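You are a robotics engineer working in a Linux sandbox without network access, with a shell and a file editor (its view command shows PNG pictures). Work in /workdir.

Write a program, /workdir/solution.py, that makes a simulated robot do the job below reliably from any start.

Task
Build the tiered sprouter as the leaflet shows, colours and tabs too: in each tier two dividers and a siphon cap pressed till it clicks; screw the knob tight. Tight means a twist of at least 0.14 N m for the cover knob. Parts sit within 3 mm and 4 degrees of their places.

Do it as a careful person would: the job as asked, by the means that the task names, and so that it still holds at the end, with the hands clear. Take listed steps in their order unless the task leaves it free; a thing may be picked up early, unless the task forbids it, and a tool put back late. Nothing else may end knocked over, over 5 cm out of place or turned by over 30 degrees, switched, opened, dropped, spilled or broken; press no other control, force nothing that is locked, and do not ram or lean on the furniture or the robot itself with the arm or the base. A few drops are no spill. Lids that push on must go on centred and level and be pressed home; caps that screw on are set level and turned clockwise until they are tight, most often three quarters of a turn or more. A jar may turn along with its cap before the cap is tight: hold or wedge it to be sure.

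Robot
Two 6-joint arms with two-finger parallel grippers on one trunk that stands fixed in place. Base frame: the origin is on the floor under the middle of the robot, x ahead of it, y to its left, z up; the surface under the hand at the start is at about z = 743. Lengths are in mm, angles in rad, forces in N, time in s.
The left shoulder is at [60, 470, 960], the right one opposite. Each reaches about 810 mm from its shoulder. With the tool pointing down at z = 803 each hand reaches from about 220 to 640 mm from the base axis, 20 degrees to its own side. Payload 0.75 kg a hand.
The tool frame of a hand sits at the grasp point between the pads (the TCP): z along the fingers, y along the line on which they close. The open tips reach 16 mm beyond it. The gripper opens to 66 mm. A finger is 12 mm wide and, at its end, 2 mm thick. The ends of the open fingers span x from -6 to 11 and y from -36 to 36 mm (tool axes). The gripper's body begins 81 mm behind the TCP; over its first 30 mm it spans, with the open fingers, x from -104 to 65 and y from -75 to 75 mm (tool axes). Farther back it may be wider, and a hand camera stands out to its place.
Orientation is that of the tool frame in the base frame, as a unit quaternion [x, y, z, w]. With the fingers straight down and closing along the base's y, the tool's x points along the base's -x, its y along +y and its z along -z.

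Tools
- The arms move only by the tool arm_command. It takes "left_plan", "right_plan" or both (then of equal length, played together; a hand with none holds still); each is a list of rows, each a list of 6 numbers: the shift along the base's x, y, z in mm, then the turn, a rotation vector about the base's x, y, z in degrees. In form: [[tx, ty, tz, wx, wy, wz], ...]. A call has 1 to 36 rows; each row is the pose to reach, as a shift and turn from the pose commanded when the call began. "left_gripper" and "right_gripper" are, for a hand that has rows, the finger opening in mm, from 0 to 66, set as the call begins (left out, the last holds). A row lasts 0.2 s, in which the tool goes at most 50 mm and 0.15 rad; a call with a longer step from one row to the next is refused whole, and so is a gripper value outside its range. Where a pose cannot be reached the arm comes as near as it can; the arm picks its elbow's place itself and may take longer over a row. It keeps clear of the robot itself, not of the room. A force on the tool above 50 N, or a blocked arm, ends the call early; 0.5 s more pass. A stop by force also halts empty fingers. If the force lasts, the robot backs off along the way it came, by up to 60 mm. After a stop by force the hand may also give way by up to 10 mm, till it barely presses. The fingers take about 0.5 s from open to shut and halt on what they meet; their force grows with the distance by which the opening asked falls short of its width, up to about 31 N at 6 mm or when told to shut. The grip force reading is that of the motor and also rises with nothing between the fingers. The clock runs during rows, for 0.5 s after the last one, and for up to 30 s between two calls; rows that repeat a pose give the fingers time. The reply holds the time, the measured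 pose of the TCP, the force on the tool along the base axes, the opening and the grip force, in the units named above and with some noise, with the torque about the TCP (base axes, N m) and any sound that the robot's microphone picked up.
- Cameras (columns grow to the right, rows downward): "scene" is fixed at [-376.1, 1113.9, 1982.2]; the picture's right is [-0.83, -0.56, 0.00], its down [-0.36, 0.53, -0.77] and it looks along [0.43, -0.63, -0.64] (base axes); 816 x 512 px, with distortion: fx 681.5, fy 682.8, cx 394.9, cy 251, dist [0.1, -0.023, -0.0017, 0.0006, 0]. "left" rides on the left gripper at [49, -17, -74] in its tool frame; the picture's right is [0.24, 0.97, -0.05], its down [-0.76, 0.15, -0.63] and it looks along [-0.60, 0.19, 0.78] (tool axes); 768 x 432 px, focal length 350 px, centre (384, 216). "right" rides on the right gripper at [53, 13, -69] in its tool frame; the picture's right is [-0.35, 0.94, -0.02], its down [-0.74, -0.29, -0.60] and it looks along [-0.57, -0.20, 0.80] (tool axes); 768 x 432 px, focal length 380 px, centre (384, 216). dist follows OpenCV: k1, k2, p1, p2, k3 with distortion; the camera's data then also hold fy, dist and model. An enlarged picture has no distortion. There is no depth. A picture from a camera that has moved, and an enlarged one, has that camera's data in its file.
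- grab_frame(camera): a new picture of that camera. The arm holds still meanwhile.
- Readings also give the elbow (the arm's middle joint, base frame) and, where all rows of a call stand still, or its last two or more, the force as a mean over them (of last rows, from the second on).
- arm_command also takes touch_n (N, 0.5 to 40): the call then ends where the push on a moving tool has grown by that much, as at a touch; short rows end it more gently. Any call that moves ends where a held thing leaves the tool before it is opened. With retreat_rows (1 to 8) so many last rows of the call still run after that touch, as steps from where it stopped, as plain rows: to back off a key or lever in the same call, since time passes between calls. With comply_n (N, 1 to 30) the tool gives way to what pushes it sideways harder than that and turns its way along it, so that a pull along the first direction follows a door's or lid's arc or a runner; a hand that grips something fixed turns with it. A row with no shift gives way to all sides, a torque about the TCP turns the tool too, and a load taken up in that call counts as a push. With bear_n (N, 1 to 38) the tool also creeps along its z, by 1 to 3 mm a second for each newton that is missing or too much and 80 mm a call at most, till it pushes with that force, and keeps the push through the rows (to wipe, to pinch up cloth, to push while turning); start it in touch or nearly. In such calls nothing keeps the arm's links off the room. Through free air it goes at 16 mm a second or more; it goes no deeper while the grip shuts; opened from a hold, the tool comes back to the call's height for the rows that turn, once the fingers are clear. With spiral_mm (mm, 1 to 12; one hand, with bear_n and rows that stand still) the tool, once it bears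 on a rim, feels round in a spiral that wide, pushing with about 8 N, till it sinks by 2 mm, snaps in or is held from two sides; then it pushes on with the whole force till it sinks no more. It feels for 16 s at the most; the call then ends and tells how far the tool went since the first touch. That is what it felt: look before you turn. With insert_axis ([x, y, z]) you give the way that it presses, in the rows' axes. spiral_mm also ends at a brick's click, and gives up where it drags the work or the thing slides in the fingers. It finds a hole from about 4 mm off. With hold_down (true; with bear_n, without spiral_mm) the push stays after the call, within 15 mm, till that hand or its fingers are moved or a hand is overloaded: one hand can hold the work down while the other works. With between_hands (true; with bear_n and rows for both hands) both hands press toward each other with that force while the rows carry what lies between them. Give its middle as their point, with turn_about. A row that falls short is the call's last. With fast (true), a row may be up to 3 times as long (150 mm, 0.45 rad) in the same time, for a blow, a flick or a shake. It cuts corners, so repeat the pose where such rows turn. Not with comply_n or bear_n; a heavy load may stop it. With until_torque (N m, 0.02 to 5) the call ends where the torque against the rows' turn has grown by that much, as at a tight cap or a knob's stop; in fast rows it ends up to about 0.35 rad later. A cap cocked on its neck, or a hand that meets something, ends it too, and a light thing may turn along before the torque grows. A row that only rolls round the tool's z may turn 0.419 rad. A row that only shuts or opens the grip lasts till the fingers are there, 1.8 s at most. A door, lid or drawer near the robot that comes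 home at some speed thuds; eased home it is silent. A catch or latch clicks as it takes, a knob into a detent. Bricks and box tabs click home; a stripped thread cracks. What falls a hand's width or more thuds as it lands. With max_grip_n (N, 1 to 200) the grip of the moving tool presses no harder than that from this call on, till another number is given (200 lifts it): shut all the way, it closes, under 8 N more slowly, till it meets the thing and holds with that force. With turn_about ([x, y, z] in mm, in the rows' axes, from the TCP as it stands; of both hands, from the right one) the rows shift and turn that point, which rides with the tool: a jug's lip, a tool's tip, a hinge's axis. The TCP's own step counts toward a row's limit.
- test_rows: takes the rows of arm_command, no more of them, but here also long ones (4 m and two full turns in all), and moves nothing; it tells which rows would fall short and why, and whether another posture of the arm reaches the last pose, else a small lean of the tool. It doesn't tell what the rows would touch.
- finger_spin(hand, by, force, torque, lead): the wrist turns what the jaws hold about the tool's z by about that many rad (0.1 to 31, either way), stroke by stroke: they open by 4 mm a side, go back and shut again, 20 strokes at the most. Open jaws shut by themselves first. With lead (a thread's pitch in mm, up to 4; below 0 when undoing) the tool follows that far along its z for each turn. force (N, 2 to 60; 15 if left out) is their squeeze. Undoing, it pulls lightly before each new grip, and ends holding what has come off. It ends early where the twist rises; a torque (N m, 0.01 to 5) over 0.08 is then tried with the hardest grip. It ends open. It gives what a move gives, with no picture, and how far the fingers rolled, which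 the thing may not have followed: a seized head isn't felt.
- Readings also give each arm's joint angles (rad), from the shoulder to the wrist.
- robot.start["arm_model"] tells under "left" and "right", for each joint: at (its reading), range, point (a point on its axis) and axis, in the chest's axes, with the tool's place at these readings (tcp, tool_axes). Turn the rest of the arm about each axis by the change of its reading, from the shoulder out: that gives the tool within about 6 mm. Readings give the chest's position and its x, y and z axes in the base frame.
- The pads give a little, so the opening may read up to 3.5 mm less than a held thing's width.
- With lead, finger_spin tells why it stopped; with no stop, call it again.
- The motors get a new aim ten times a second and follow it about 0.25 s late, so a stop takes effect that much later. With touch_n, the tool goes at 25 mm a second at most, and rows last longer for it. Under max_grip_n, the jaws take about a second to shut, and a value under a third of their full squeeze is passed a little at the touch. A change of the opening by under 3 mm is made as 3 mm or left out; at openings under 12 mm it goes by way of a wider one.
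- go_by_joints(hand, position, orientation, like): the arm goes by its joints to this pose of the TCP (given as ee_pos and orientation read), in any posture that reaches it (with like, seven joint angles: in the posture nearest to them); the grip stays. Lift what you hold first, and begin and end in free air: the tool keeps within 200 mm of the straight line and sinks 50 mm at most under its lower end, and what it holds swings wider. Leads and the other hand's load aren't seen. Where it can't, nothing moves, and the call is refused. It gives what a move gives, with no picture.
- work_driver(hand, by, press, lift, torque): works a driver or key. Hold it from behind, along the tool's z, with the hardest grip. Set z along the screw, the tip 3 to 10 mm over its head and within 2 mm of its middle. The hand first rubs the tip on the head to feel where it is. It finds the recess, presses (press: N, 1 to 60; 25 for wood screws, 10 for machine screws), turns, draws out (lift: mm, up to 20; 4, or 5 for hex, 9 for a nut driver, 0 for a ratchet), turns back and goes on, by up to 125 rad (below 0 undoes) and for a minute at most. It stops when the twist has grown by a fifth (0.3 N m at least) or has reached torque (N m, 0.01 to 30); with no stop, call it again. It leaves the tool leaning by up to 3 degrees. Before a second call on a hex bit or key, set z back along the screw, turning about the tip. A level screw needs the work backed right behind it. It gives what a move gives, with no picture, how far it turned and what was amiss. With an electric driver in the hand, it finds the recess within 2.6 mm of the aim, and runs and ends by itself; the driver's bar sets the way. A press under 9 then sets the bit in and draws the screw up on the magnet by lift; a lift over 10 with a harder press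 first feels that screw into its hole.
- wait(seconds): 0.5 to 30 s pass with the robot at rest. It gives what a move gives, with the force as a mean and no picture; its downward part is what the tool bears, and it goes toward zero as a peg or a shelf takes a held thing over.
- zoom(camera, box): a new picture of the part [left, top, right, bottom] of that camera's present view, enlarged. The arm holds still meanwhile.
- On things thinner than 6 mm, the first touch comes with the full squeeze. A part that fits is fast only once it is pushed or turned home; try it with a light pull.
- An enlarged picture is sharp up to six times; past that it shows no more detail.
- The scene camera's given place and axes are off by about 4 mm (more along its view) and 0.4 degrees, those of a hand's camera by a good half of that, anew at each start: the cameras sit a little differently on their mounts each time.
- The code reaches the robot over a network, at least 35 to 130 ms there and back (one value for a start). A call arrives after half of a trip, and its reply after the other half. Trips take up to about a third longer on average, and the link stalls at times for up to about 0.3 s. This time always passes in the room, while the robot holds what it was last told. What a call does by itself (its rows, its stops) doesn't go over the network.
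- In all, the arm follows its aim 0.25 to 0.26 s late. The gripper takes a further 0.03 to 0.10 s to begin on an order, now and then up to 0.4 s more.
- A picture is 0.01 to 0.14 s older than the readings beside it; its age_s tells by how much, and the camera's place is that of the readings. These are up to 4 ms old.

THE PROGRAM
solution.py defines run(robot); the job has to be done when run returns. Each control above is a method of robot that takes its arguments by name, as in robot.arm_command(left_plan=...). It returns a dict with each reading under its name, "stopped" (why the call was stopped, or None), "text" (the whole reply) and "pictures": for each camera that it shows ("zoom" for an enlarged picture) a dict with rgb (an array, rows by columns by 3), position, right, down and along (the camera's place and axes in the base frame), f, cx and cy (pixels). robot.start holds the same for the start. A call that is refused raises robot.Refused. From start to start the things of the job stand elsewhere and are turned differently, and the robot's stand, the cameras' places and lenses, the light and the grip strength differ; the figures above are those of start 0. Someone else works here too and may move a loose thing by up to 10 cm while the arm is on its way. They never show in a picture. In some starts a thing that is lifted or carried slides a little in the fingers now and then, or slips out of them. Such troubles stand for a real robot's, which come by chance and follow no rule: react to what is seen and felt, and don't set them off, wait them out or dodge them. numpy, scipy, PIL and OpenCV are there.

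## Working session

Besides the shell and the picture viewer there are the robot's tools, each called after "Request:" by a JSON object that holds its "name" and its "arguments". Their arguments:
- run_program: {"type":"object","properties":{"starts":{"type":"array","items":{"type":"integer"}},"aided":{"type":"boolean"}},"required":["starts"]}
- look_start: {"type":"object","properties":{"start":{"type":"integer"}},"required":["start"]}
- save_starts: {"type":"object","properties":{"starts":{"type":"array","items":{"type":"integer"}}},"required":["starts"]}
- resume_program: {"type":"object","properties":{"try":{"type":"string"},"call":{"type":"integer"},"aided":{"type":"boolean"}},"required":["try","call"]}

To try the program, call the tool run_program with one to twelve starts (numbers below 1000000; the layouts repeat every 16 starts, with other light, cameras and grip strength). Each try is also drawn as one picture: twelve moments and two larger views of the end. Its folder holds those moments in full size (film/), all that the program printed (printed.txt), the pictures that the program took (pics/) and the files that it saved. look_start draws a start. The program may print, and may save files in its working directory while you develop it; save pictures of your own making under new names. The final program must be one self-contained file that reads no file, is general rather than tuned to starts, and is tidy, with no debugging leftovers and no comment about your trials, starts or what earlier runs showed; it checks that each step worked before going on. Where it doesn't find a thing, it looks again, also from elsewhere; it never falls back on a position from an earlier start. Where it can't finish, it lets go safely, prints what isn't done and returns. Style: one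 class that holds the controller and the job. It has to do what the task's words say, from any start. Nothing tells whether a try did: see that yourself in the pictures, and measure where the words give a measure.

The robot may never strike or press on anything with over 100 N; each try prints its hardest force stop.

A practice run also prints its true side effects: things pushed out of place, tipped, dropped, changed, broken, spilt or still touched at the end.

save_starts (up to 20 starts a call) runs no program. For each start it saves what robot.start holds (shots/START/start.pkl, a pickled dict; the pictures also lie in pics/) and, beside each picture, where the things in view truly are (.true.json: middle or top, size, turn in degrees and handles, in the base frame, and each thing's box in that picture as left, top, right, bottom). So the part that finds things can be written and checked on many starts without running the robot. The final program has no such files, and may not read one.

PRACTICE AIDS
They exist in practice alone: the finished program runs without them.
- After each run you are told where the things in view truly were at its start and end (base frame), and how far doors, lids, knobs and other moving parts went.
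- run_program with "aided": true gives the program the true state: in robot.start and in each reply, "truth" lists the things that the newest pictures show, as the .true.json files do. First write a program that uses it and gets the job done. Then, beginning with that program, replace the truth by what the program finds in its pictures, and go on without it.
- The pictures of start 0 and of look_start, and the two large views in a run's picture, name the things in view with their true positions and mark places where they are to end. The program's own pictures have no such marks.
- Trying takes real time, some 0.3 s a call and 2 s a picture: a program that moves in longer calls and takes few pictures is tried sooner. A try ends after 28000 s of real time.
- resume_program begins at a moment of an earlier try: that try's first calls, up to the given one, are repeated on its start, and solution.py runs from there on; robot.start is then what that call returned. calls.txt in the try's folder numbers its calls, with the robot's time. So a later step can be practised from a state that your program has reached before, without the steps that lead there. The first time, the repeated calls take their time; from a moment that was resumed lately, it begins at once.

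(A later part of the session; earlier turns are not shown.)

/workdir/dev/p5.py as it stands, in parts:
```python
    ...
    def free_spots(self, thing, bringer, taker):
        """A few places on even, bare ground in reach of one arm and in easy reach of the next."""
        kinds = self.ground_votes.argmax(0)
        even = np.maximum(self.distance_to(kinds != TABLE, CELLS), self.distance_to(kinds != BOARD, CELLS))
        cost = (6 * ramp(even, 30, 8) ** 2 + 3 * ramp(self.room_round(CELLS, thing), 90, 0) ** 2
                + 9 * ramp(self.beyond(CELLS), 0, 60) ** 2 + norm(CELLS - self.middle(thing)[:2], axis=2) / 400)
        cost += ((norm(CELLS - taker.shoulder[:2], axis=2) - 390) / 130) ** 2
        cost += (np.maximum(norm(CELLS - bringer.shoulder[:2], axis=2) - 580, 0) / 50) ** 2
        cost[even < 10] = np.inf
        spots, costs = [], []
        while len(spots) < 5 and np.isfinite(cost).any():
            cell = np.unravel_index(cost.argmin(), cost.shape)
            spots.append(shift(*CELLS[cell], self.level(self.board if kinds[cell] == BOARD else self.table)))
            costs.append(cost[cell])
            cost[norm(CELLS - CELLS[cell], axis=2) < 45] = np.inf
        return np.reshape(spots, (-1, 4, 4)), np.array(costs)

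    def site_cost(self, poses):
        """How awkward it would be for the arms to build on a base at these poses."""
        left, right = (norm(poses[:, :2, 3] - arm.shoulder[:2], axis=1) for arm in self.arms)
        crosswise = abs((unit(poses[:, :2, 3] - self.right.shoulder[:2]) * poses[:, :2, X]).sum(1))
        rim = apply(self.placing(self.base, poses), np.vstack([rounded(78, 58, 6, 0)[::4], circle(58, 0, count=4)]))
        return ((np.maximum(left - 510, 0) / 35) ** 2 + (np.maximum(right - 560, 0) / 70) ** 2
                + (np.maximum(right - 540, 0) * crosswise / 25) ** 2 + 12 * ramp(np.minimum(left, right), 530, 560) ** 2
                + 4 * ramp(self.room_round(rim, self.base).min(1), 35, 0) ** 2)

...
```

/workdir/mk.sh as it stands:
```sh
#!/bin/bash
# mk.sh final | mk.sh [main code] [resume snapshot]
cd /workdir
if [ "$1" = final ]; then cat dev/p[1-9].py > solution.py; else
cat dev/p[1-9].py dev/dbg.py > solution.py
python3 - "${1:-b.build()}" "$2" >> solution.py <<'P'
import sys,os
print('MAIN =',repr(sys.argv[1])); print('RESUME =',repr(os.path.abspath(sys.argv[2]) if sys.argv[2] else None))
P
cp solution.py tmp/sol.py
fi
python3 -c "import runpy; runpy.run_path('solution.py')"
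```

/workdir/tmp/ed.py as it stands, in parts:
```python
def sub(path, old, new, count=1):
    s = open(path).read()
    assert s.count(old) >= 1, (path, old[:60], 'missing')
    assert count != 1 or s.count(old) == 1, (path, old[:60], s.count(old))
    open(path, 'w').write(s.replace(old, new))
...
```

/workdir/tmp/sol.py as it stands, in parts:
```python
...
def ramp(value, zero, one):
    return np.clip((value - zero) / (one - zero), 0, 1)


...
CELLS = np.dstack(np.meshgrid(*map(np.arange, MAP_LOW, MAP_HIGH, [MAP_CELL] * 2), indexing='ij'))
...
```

```bash
cd /workdir && cat dev/p6.py dev/dbg.py; cat tmp/smoke.sh tmp/mock.py tmp/su.py tmp/lg.sh tmp/ed.py; ls runs; df -h . | tail -1
```

```text
    # ------------------------------------------------------------ the job

    def place_base(self):
        """Moves the base, if need be, to where both hands can work on it."""
        for _ in range(5):
            if not self.find(self.base):
                continue
            sites, costs = self.sites()
            if self.site_cost(self.pose(self.base)[None])[0] < costs[0] + .5:
                return
            move = self.plan(self.base, sites, costs)
            if not move or (self.pick(move) and self.set_down(move, move.goal)):
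                return
        raise GiveUp('the base was not found')

    def gauge_base(self):
        """Lets each camera see the base from two sides, so that both arms agree on its place."""
        point = self.middle(self.base)
        for arm in sorted(self.arms, key=lambda arm: norm(self.pose(arm)[:3, 3] - point)):
            self.make_way(arm, shift(*point) @ DOWN)
            for swing in (-.7, .7):
                if self.view_from(arm, point, 240, 55, self.outward(arm, point) + swing):
                    self.track(self.base, [self.look(arm, [self.base])], least=.7)

    def plan_restaging(self, thing):
        """A way to move a thing to a handy spot: upright if it can be, else lying so that it can be stood up next."""
        arm, is_round = self.nearest_arm(self.middle(thing)), thing.model.twins is None
        taker = arm
        if thing is self.knob:
            taker = min(self.arms, key=lambda one: norm(one.shoulder - self.middle(self.cover)))
        spots, costs = self.free_spots(thing, arm, taker)
        spots, costs = product(spots, turn(Z, around(12))), np.repeat(costs, 12)
        leans = radians([(0, 0), (-8, 0), (8, 0), (-16, 0), (16, 0), (-90, -90), (90, 90), (-105, -90), (105, 90)])
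        goals, rests = (product(spots, turn(Y, angles if is_round else 0.)) for angles in leans.T)
        for poses in (goals, rests):
            poses[:, Z, 3] += poses[:, Z, 3] - apply(self.placing(thing, poses), thing.model.corners)[..., Z].min(1)
        room = self.room_round(apply(self.placing(thing, rests), thing.model.corners), thing).min(1)
        costs = np.repeat(costs, len(goals) // len(spots)) + 15 * (lean(goals) - lean(rests)) ** 2 + 30 * ramp(room, 20, 0)
        if is_round:
            lying = rests[lean(rests) > 1]
            raising = product(shift(*self.middle(thing, lying).T) @ turn(Z, np.arctan2(lying[:, Y, Z], lying[:, X, Z])),
                              turn(Y, radians(41)), BOTH_WAYS, DOWN @ shift(z=4) @ shift(*-TIP))
            raising = self.effort(arm, raising) + self.crowding(arm, raising, thing.model.gape, thing)
            costs[lean(rests) > 1] += 6 + raising.reshape(-1, 2).min(1)
        move = self.plan(thing, goals, costs, 50)
        if move:
            move.rest = rests[abs(goals - move.goal).sum((1, 2)).argmin()]
        return move

    def restage(self, things):
        """Moves the easiest of the things, none of which can be fitted from where it lies, to a better place."""
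        move = min(filter(None, map(self.plan_restaging, things)), key=lambda move: move.cost, default=None)
        if things and not move:
            raise GiveUp(f'the {things[0].name} cannot be reached')
        if move and self.pick(move):
            self.set_down(move, move.rest)

    def choose(self, found, support, place):
        """The best way to bring one of the things to the place, or None."""
        moves = []
        for thing in found:
            if lean(self.pose(thing)) < .3:
                is_round = thing.model.twins is None
                goals = self.pose(support) @ self.sized(place) @ (turn(Z, around(24)) if is_round else thing.model.twins)
                watcher = self.other(self.nearest_arm(self.middle(thing)))
                hiding = (unit(goals[:, :2, 3] - watcher.shoulder[:2]) * goals[:, :2, Y]).sum(1) ** 2
                moves.append(self.plan(thing, goals, hiding * is_round, slant=.01 if thing is self.knob else pi))
        return min(filter(None, moves), key=lambda move: move.cost, default=None)

    def at_hand(self, choices, support):
        """The loose ones among the choices whose poses are sure; just that one, if one is already on the support."""
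        loose = [thing for thing in choices if not thing.fitted]
        for thing in loose:
            if thing.disturbed or not self.known(loose):
                self.find(thing)
        return [thing for thing in loose if thing.parent is support] or list(filter(self.find, self.known(loose)))

    def add(self, choices, support, place):
        """Fits one of the choices at a place on the support."""
        for _ in range(12):
            found = self.at_hand(choices, support)
            move = self.choose(found, support, place)
            if not move:
                self.restage(found)
                continue
            move.support, move.place = support, inv(self.pose(support)) @ move.goal
            if move.thing is self.knob:
                move.place = move.place @ turn(Z, ROLL + self.solve(move.arm, move.goal @ move.grip)[0][5])
            self.stand_by(move)
            if self.pick(move) and self.seat(move):
                move.thing.fitted = True
                return
        raise GiveUp(f'the {choices[0].model.name} could not be fitted')

    def steps(self):
        support, place = self.base, shift(z=36)
        for tier in self.tiers:
            yield [tier], support, place
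            yield self.dividers, tier, shift(-SLOT_X, 0, 8)
            yield self.dividers, tier, shift(SLOT_X, 0, 8)
            yield self.caps, tier, shift(STEM_X, 0, 10)
            support, place = tier, shift(z=34) @ turn(Z, pi)
        yield [self.cover], support, place
        yield [self.knob], self.cover, shift(z=21)

    def build(self):
        self.begin()
        try:
            self.survey()
            self.place_base()
            self.gauge_base()
            for step in self.steps():
                self.add(*step)
            print('The sprouter is built and its knob is tight.')
        except (GiveUp, self.robot.Refused) as trouble:
            missing = [thing.name for thing in self.parts if not thing.fitted and thing is not self.base]
            print(f'Stopped: {trouble}. Not fitted: {", ".join(missing)}.')
            for arm in self.arms:
                if arm.held:
                    arm.move.goal = arm.move.origin
                    self.set_down(arm.move, arm.move.origin)
        for arm in self.arms:
            self.park(arm)


def run(robot):
    Builder(robot).build()


# ======================================================== development only
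import os, pickle, time, sys, traceback, copy
np.set_printoptions(precision=1, suppress=True, linewidth=200)
LOG = None
def log(*a):
    global LOG
    if LOG is None: LOG = open('log.txt', 'w') if not os.environ.get('OFFLINE') else sys.stdout
    print(*a, file=LOG, flush=True)
class Tap:
    def __init__(s, robot, n=0): s.r = robot; s.start = robot.start; s.Refused = robot.Refused; s.n = n; s.truth = robot.start.get('truth'); s.clock = 0
    def __getattr__(s, name):
        def call(**kw):
            out = getattr(s.r, name)(**kw); s.n += 1; s.clock = out.get('clock', s.clock)
            if out.get('truth') and out['pictures']:
                new = out['truth']; many = ('bed divider', 'siphon cap')
                s.truth = new + [t for t in (s.truth or []) if not any(u['name'] == t['name'] and (t['name'] not in many or norm(np.subtract(u['centre'], t['centre'])) < 6) for u in new)]
            extra = [l for l in out['text'].split('\n') if not l.startswith(('clock', 'left', 'right', 'chest', 'truth'))] if not out['pictures'] else []
            if out.get('stopped') or extra: log(f'  #{s.n} {name}:', out.get('stopped'), ' | '.join(extra)[:400])
            return out
        return call
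def overlay(b, sights, im=None):
    for s in sights:
        if not hasattr(s.view, 'im'): s.view.im = np.ascontiguousarray((255 * np.clip(s.view.rgb[..., ::-1] / 255, 0, 1) ** .8).astype('u1'))
        s.view.pose = b.pose(s.view.arm.camera)
        for p, w in zip(project(s.view, apply(b.placing(s.thing), s.points))[0], s.weights):
            cv2.circle(s.view.im, tuple(np.clip(p * 16, -9e4, 9e4).astype(int).tolist()), 14, (255, 80, 0) if w > .5 else (255, 0, 255), -1, cv2.LINE_AA, 4)
        cv2.imwrite(f'ov/{s.view.n:04d}.jpg', s.view.im)
TRUE = {'base': ('sprouter base', (0, -.9, 21)), 'cover': ('sprouter cover', (0, 0, 15.5)), 'knob': ('cover knob', (0, 0, 9.5)), 'divider': ('bed divider', (0, 0, 12)), 'siphon': ('siphon cap', (0, 0, 10))}
class Dbg(Builder):
    def dump(s, name, **more):
        d = {k: v for k, v in s.__dict__.items() if k not in ('robot', 'reply')}
        if name.isdigit(): d.update(album=[], ground_votes=s.ground_votes.astype('f2'))
        pickle.dump((d, more), open(f'snap/{name}.pkl', 'wb'))
    def look(s, arm, *a, **k):
        v = Builder.look(s, arm, *a, **k); v.n = s.robot.n
        s.dump(f'{v.n:04d}', arm=arm.name, f=v.f, centre=v.centre, truth=s.robot.truth)
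        return v
    def off(s, thing):
        name, c = TRUE.get(thing.name.split()[0], (thing.name, (9, 0, 20)))
        p = apply(s.placing(thing), c); T = [t for t in (s.robot.truth or []) if t['name'] == name]
        if not T: return f'at {p}'
        t = min(T, key=lambda t: norm(p - t['centre'])); M = s.pose(thing); per = 360 if thing.model in (TIER, BASE) else 180
        dy = (np.degrees(np.arctan2(M[1, 0], M[0, 0])) - t['yaw'] + per / 2) % per - per / 2
        return f"at {p.round()} err {p - t['centre']}" + (f' yaw {dy:.1f}' if thing.model.twins is not None else '') + f" tilt {np.degrees(lean(M)):.1f}/{t.get('tilt')}"
    def fit(s, thing, views, *a):
        t0 = time.process_time(); r = Builder.fit(s, thing, views, *a)
        if r.sights and os.path.isdir('ov'): overlay(s, r.sights)
        if thing.sized or r.quality < .6:
            line = (f'  #{[v.n for v in views]} {"".join(v.arm.name[0] for v in views)} {thing.name}: q {r.quality:.2f} sc {r.score:.2f} sh {r.share:.2f} su {r.surprise:.0f} ' + (s.off(thing) if thing.sized else ''))
            if getattr(s, 'hush', None) is None: log(line)
            else: s.hush.append(((r.quality + r.score) / 2 - r.surprise / 200, line))
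        return r
    def check_mark(s, thing, view):
        was = thing.checked; r = Builder.check_mark(s, thing, view)
        if not was and thing.checked: log('    mark', thing.name, np.round(r, 2).tolist(), thing.checked)
        return r
    def plan(s, thing, goals, *a, **k):
        t0 = time.process_time(); m = Builder.plan(s, thing, goals, *a, **k)
        if m: log(f'    plan {thing.name}: {m.arm.name} cost {m.cost:.1f} tilts {180 - np.degrees(lean(s.pose(thing) @ m.take)):.0f} {180 - np.degrees(lean(m.goal @ m.grip)):.0f} w {m.width:.1f} goal {m.goal[:3, 3].round()} lean {np.degrees(lean(m.goal)):.0f} yaw {np.degrees(np.arctan2(m.goal[1, 0], m.goal[0, 0])):.0f} cpu {time.process_time() - t0:.1f}')
        else: log('    plan', thing.name, None)
        return m
    def glide(s, arm, pose, *a, **k):
        n = s.robot.n; r = Builder.glide(s, arm, pose, *a, **k); m = change_between(pose, s.pose(arm))
        log(f'    glide x{s.robot.n - n} off {m[:3]} {np.degrees(m[3:])} F {arm.force} w {arm.width}')
        return r
    def follow(s, arm, waypoints, *a, **k):
        before = [arm.joints.copy(), arm.aim.copy(), np.array(waypoints[-1]) - ([arm.joints, *waypoints][-2])]; r = Builder.follow(s, arm, waypoints, *a, **k)
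        open('moves.txt', 'a').write(' '.join(map(str, np.r_[arm is s.left, k.get('free', True) and r, bool(arm.held) and arm.held.model.radius, (a or [1])[0], np.ravel(before), waypoints[-1], arm.aim, arm.joints, arm.force].round(6))) + '\n')
        if k.get('push'): log(f'    push {k["push"]}: moved {(s.pose(arm) - s.tool_at(arm, waypoints[-1]))[:3, 3]} z {s.pose(arm)[2, 3]:.1f} F {arm.force} w {arm.width}', {k: v for k, v in s.reply.items() if not k.startswith(('left', 'right', 'chest', 'text', 'truth', 'pictures', 'clock'))})
        if abs(arm.joints - waypoints[-1]).max() > .03: log('    !! lag', ((arm.joints - waypoints[-1]) * 1e3).round(), arm.force)
        return r
    def track_held(s, thing, views, *a):
        s.hush = []; r = Builder.track_held(s, thing, views, *a); lines = s.hush; s.hush = None
        for l in lines[:1]: log(l[1])
        if len(lines) > 1: log('  searched' + max(lines[1:])[1])
        return r
    def grip(s, arm, *a, **k):
        r = Builder.grip(s, arm, *a, **k); log(f'    #{s.robot.n} grip {a} w {arm.width} N {s.reply[arm.name + "_grasp_force"]} F {arm.force}')
        return r
    def watch(s, move, *a):
        r = Builder.watch(s, move, *a); m = change_between(move.place, inv(s.pose(move.support)) @ s.pose(move.thing))
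        log(f'    watch {r} off {m[:3]} {np.degrees(m[3:])} inhand {s.state[move.thing.at] * np.repeat([1, 57.3], 3)}')
        return r
    def roll(s, arm, a):
        r = Builder.roll(s, arm, a)
        if r > .08 or a > 1: log(f'    #{s.robot.n} roll {a:.2f} q5 {arm.joints[5]:.2f} T {r} F {arm.force} z {s.pose(arm)[2, 3]:.1f}', s.reply.get('heard') or '')
        return r
    def watch_knob(s, move):
        r = Builder.watch_knob(s, move); T = {t['name']: t for t in s.robot.truth or []}
        log(f'    watch_knob {r} h {s.misfit(move).height:.1f} shear {s.shear()[[0, 1, 5]] * (1, 1, 57.3)} tool off {(s.pose(move.arm) - s.over(move) @ move.grip)[:3, 3]}', np.subtract(T['sprouter base']['centre'], T['sprouter cover']['centre'])[:2] + .9 * s.pose(s.base)[:2, 1] if T else '')
        return r
    def report(s):
        log('   size', s.size(), 'table', s.level(s.table), 'board', s.level(s.board))
        for t in s.known(): log('   =', t.name, t.checked, s.off(t), 'axis yaw', round(np.degrees(np.arctan2(*s.pose(t)[1::-1, 2]))) if t.model.twins is None else '')
        log('   unknown', [t.name for t in s.parts if not t.known])
def traced(name, snap=False):
    f = getattr(Builder, name, None)
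    if f is None: return
    def g(s, *a, **k):
        brief = lambda v: v if isinstance(v, bool) else v.name if hasattr(v, 'name') else [brief(w) for w in v] if isinstance(v, list) and len(v) < 4 else v[:3, 3].round().tolist() if np.ndim(v) == 2 and np.shape(v) == (4, 4) else np.round(v, 2).tolist() if isinstance(v, (int, float, tuple)) or (isinstance(v, np.ndarray) and v.size < 4) else v if isinstance(v, str) else '.'
        n = s.robot.n; log(f'#{n} t={s.robot.clock:.0f} cpu={time.process_time():.0f} {name}', *[brief(v) for v in a])
        if snap: s.dump(f'{name}_{n:04d}', args=a)
        r = f(s, *a, **k)
        if isinstance(r, (bool, np.bool_)) and not r: log(f'  #{s.robot.n} {name} FAILED')
        return r
    setattr(Dbg, name, g)
def restore(path, robot=None):
    d, more = pickle.load(open(path, 'rb')); b = Dbg.__new__(Dbg); b.sounds = ''; b.__dict__.update(d); b.robot = robot or Record(n=0, clock=0, truth=more.get('truth'))
    for t in b.parts: t.model = {'base': BASE, 'cover': COVER, 'knob': KNOB, 'divider': DIVIDER, 'siphon': CAP}.get(t.name.split()[0], TIER)
    for t in b.parts: t.doubted = getattr(t, 'doubted', False)
    for a in b.arms:
        for k, f in a.fingers.items(): f.model = FINGERS[k]
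    return b, more
_print = print
def print(*a, **k):
    _print(*a, **k)
    if not k and a and str(a[0]).startswith('Stopped'): log('GIVEUP', a[0].split('. Not')[0][9:])
def run(robot):
    os.makedirs('ov', exist_ok=True); os.makedirs('snap', exist_ok=True); cv2.setNumThreads(1)
    if RESUME:
        b, more = restore(RESUME, Tap(robot, int(RESUME[-8:-4]))); b.read(robot.start); globals()['args'] = more.get('args')
    else: b = Dbg(Tap(robot))
    try: exec(MAIN, {**globals(), "b": b})
    except Exception: log(traceback.format_exc()); print(traceback.format_exc()[-150:])
    b.dump(f'end_{b.robot.n:04d}'); log('END', b.robot.n, b.robot.clock, 'cpu', time.process_time())
for n in 'search inspect view_from park pick set_down line_up press let_go lose'.split(): traced(n)
for n in 'survey place_base add seat thread screw stroke tighten restage'.split(): traced(n, True)
cd /workdir; python3 tmp/mock.py ${1:-tmp/smoke.pkl} "Dbg.begin=Dbg.survey=lambda s:0; b.build()" 2>&1 | tail -${2:-4}; python3 tmp/su.py 000
# smoke test of tmp/sol.py's MAIN from its RESUME snapshot (or argv[1]) with a kinematic stand-in and blind vision
import os, sys, shutil; sys.path.insert(0,'/workdir/tmp')
shutil.rmtree('/workdir/runs/000_mock', True); os.makedirs('/workdir/runs/000_mock/snap'); os.chdir('/workdir/runs/000_mock')
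import sol; from sol import *
b, more = restore(os.path.join('/workdir', sys.argv[1]) if len(sys.argv) > 1 else RESUME)
class Mock:
    class Refused(Exception): pass
    def __init__(s): s.aim = {a.name: a.aim.copy() for a in b.arms}; s.w = {a.name: a.width for a in b.arms}; s.start = s.reply()
    def reply(s, **k):
        r = dict(text='clock', stopped=None, pictures={}, clock=0, heard='snap'); r.update(k)
        for a in b.arms:
            q = s.aim[a.name] + np.mean(resting_lags(a.shoulder, s.aim[a.name]), 0)
            if getattr(s, 'want', {}).get(a.name) is not None: q = s.want[a.name]
            r[a.name + '_ee_pos'] = links(a.shoulder, q)[-1][:3, 3]; q = q * ([-1, 1, 1, -1, 1, -1] if a is b.left else 1)
            r[a.name + '_joint angles'] = np.insert(q, 2, 0).tolist(); r[a.name + '_width'] = s.w[a.name]; r[a.name + '_force'] = [0, 0, 0]; r[a.name + '_torque'] = [0, 0, np.random.rand() * .4]; r[a.name + '_grasp_force'] = 0
        return r
    def arm_command(s, **k):
        for a in b.arms:
            if a.name + '_plan' in k:
                rows = np.array(k[a.name + '_plan']); assert 0 < len(rows) <= 36 and np.isfinite(rows).all()
                g = k.get(a.name + '_gripper')
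                if g is not None: assert 0 <= g <= 66; s.w[a.name] = g or s.width
        return s.reply()
    def grab_frame(s, camera): return s.reply(pictures={camera: dict(rgb=np.zeros((432, 768, 3)), f=350, cx=384, cy=216)})
    def zoom(s, camera, box): return s.reply(pictures={'zoom': dict(rgb=np.zeros((432, 768, 3)), f=350, cx=384, cy=216)})
    def wait(s, seconds): return s.reply()
m = Mock(); m.want = {a.name: a.joints for a in b.arms}; m.width = 0; b.robot = Tap(m)
f0, p0 = Builder.follow, Builder.pick
def follow(s, arm, w, *a, **k): m.want[arm.name] = np.array(w[-1]); return f0(s, arm, w, *a, **k)
Builder.follow = follow
p1 = Dbg.pick
def pick(s, move): m.width = move.width; return p1(s, move)
Dbg.pick = pick
Builder.fit = lambda s, *a: Record(quality=1., score=1., share=1., surprise=0., sights=[])
Dbg.inspect = lambda s, t: setattr(t, 'checked', True) or True
Builder.screw = lambda s, m: setattr(m.arm, "held", None) or True
b.read(m.start)
if lean(b.pose(b.knob))>2: b.knob.home=b.knob.home@KNOB.stances[2]
exec(sys.argv[2] if len(sys.argv) > 2 else MAIN, {**vars(sol), 'b': b, 'args': more.get('args')}); print('mock ok', b.robot.n)
# summary of runs: one line per add
import sys,glob,re
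for f in sorted(sum((glob.glob(f'/workdir/runs/{a}*/log.txt') if '_' not in a else [f'/workdir/runs/{a}/log.txt'] for a in sys.argv[1:]),[]),key=lambda f:(f[:18],len(f),f)):
    out=''; 
    for l in open(f):
        m=re.match(r'#(\d+) t=(\d+) cpu=\d+ (\w+) ?(.*)',l)
        if m:
            n,t,k,a=m.groups()
            if k=='add': out+=f" |{n} "+('D' if a.startswith('.') else 'C' if 'siphon' in a else 'K' if 'knob' in a else 'V' if a.startswith("['cover") else 'T')
            elif k=='place_base': out+=f'{n} B'
            else: out+={'pick':'p','lose':'L','restage':'r','line_up':'.','thread':':','press':'P','set_down':'s','stroke':'o','tighten':'t','search':'?' if out else '','unstack':'U','nudge':'N'}.get(k,'')
        elif 'seat FAILED' in l: out+='X'
        elif '!! lag' in l: out+='!'
        elif re.match(r'  #\d+ arm_command: (?!None)',l): out+='#'
        elif 'thud' in l and 'arm_command' in l: out+='*'
        elif l.startswith('END'): out+=' '+' '.join(l.split()[:3])
        elif 'Error' in l or l.startswith('GIVEUP'): out+=' '+l.strip()[:90]
    print(f.split('/')[3][:3]+'/'+f.split('/')[3][9:],re.sub(r'\.{5,}',lambda m:f'({len(m.group())})',out))
#!/bin/bash
# lg.sh run [from-call] [to-call] [level]: level 0 = steps only, 1 = + watch/push, 2 = all
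f=$(ls -d /workdir/runs/$1*)/log.txt
awk -v a=${2:-0} -v b=${3:-99999} '{ if (match($0,/#\[?[0-9]+/)) { s=substr($0,RSTART,RLENGTH); gsub(/[^0-9]/,"",s); n=s+0 } if (n>=a && n<=b) print }' $f |
case ${4:-1} in 0) grep -v "^    glide\|: q \|^    watch\|view_from\| grip \|^    plan divider\|let_go\| park\| inspect";; 1) grep -v "^    glide\|: q \|view_from\|^    plan divider\|let_go\| park" | sed 's/inhand.*//';; *) cat;; esac | sed 's/np.float64//; s/cpu=[0-9]* //' | cut -c1-${W:-170}
def sub(path, old, new, count=1):
    s = open(path).read()
    assert s.count(old) >= 1, (path, old[:60], 'missing')
    assert count != 1 or s.count(old) == 1, (path, old[:60], s.count(old))
    open(path, 'w').write(s.replace(old, new))
def method(path, name, new):
    import re
    s = open(path).read()
    m = re.search(r'^( *)def %s\(.*?(?=^\1(?:def |@|# ---)|^\S|\Z)' % name, s, re.S | re.M)
    assert m, (path, name)
    body = m.group(0); tail = body[len(body.rstrip('\n')):]
    open(path, 'w').write(s[:m.start()] + (new.strip('\n') + tail if new else '') + s[m.end():])
000_mock
002_start2
003_start8
005_start0
006_start0
006_start1
006_start13
006_start2
007_start0
008_start0
009_start0
010_start0
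010_start1
010_start13
010_start2
011_start0
011_start1
011_start13
011_start2
012_start0
013_start0
013_start1
013_start10
013_start14
013_start19
013_start7
014_start113
014_start114
014_start115
014_start116
014_start117
014_start118
014_start119
014_start120
014_start122
014_start123
014_start125
014_start126
015_start0
016_start0
017_start0
018_start0
019_start0
020_start0
021_start0
022_start0
023_start0
024_start0
025_start0
026_start0
027_start0
028_start0
029_start0
030_start0
031_start0
032_start0
033_start0
034_start1
034_start2
034_start3
034_start4
/dev/vda        252G  8.2G   74G  10% /
```

```bash
cd /workdir && python3 - <<'E'
import sys; sys.path.insert(0,'tmp')
from ed import *
sub('dev/p5.py',"""        cost += ((norm(CELLS - taker.shoulder[:2], axis=2) - 390) / 130) ** 2
        cost += (np.maximum(norm(CELLS - bringer.shoulder[:2], axis=2) - 580, 0) / 50) ** 2
        cost[even < 10] = np.inf
""","""        bringing, taking = (norm(CELLS - arm.shoulder[:2], axis=2) for arm in (bringer, taker))
        cost += ((taking - 390) / 130) ** 2 + (np.maximum(bringing - 580, 0) / 50) ** 2
        cost[(even < 10) | (taking > 560)] = np.inf
""")
sub('dev/p5.py',"""        return ((np.maximum(left - 510, 0) / 35) ** 2 + (np.maximum(right - 560, 0) / 70) ** 2
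""","""        return ((np.maximum(left - 510, 0) / 35) ** 2 + 2 * ramp(left, 535, 550) + (np.maximum(right - 560, 0) / 70) ** 2
""")
E
./mk.sh && time tmp/smoke.sh
```

```text
Stopped: the knob does not screw down tight. Not fitted: knob.
mock ok 730
000/ 0 Bps |25 Tp:. |51 Dp:.:. |85 Dp:.:. |119 Crpsrpsp:. |174 Tp:. |201 Dp:.:. |235 Dp:.:. |269 Crpsrpsp:. |325 Tp:. |352 Dp:.:. |386 Dp:.:. |420 Crpsp:. |459 Vp:. |486 Krpsp:.ootoootooooooooo GIVEUP the knob does not screw down tight
real	0m11.743s
user	0m16.676s
sys	0m0.160s
```

```bash
cd /workdir && rm -rf runs/0[0-2]*/snap/[0-9]*.pkl runs/03[0-3]*/snap/[0-9]*.pkl; ./mk.sh
```

```text
(no output)
```

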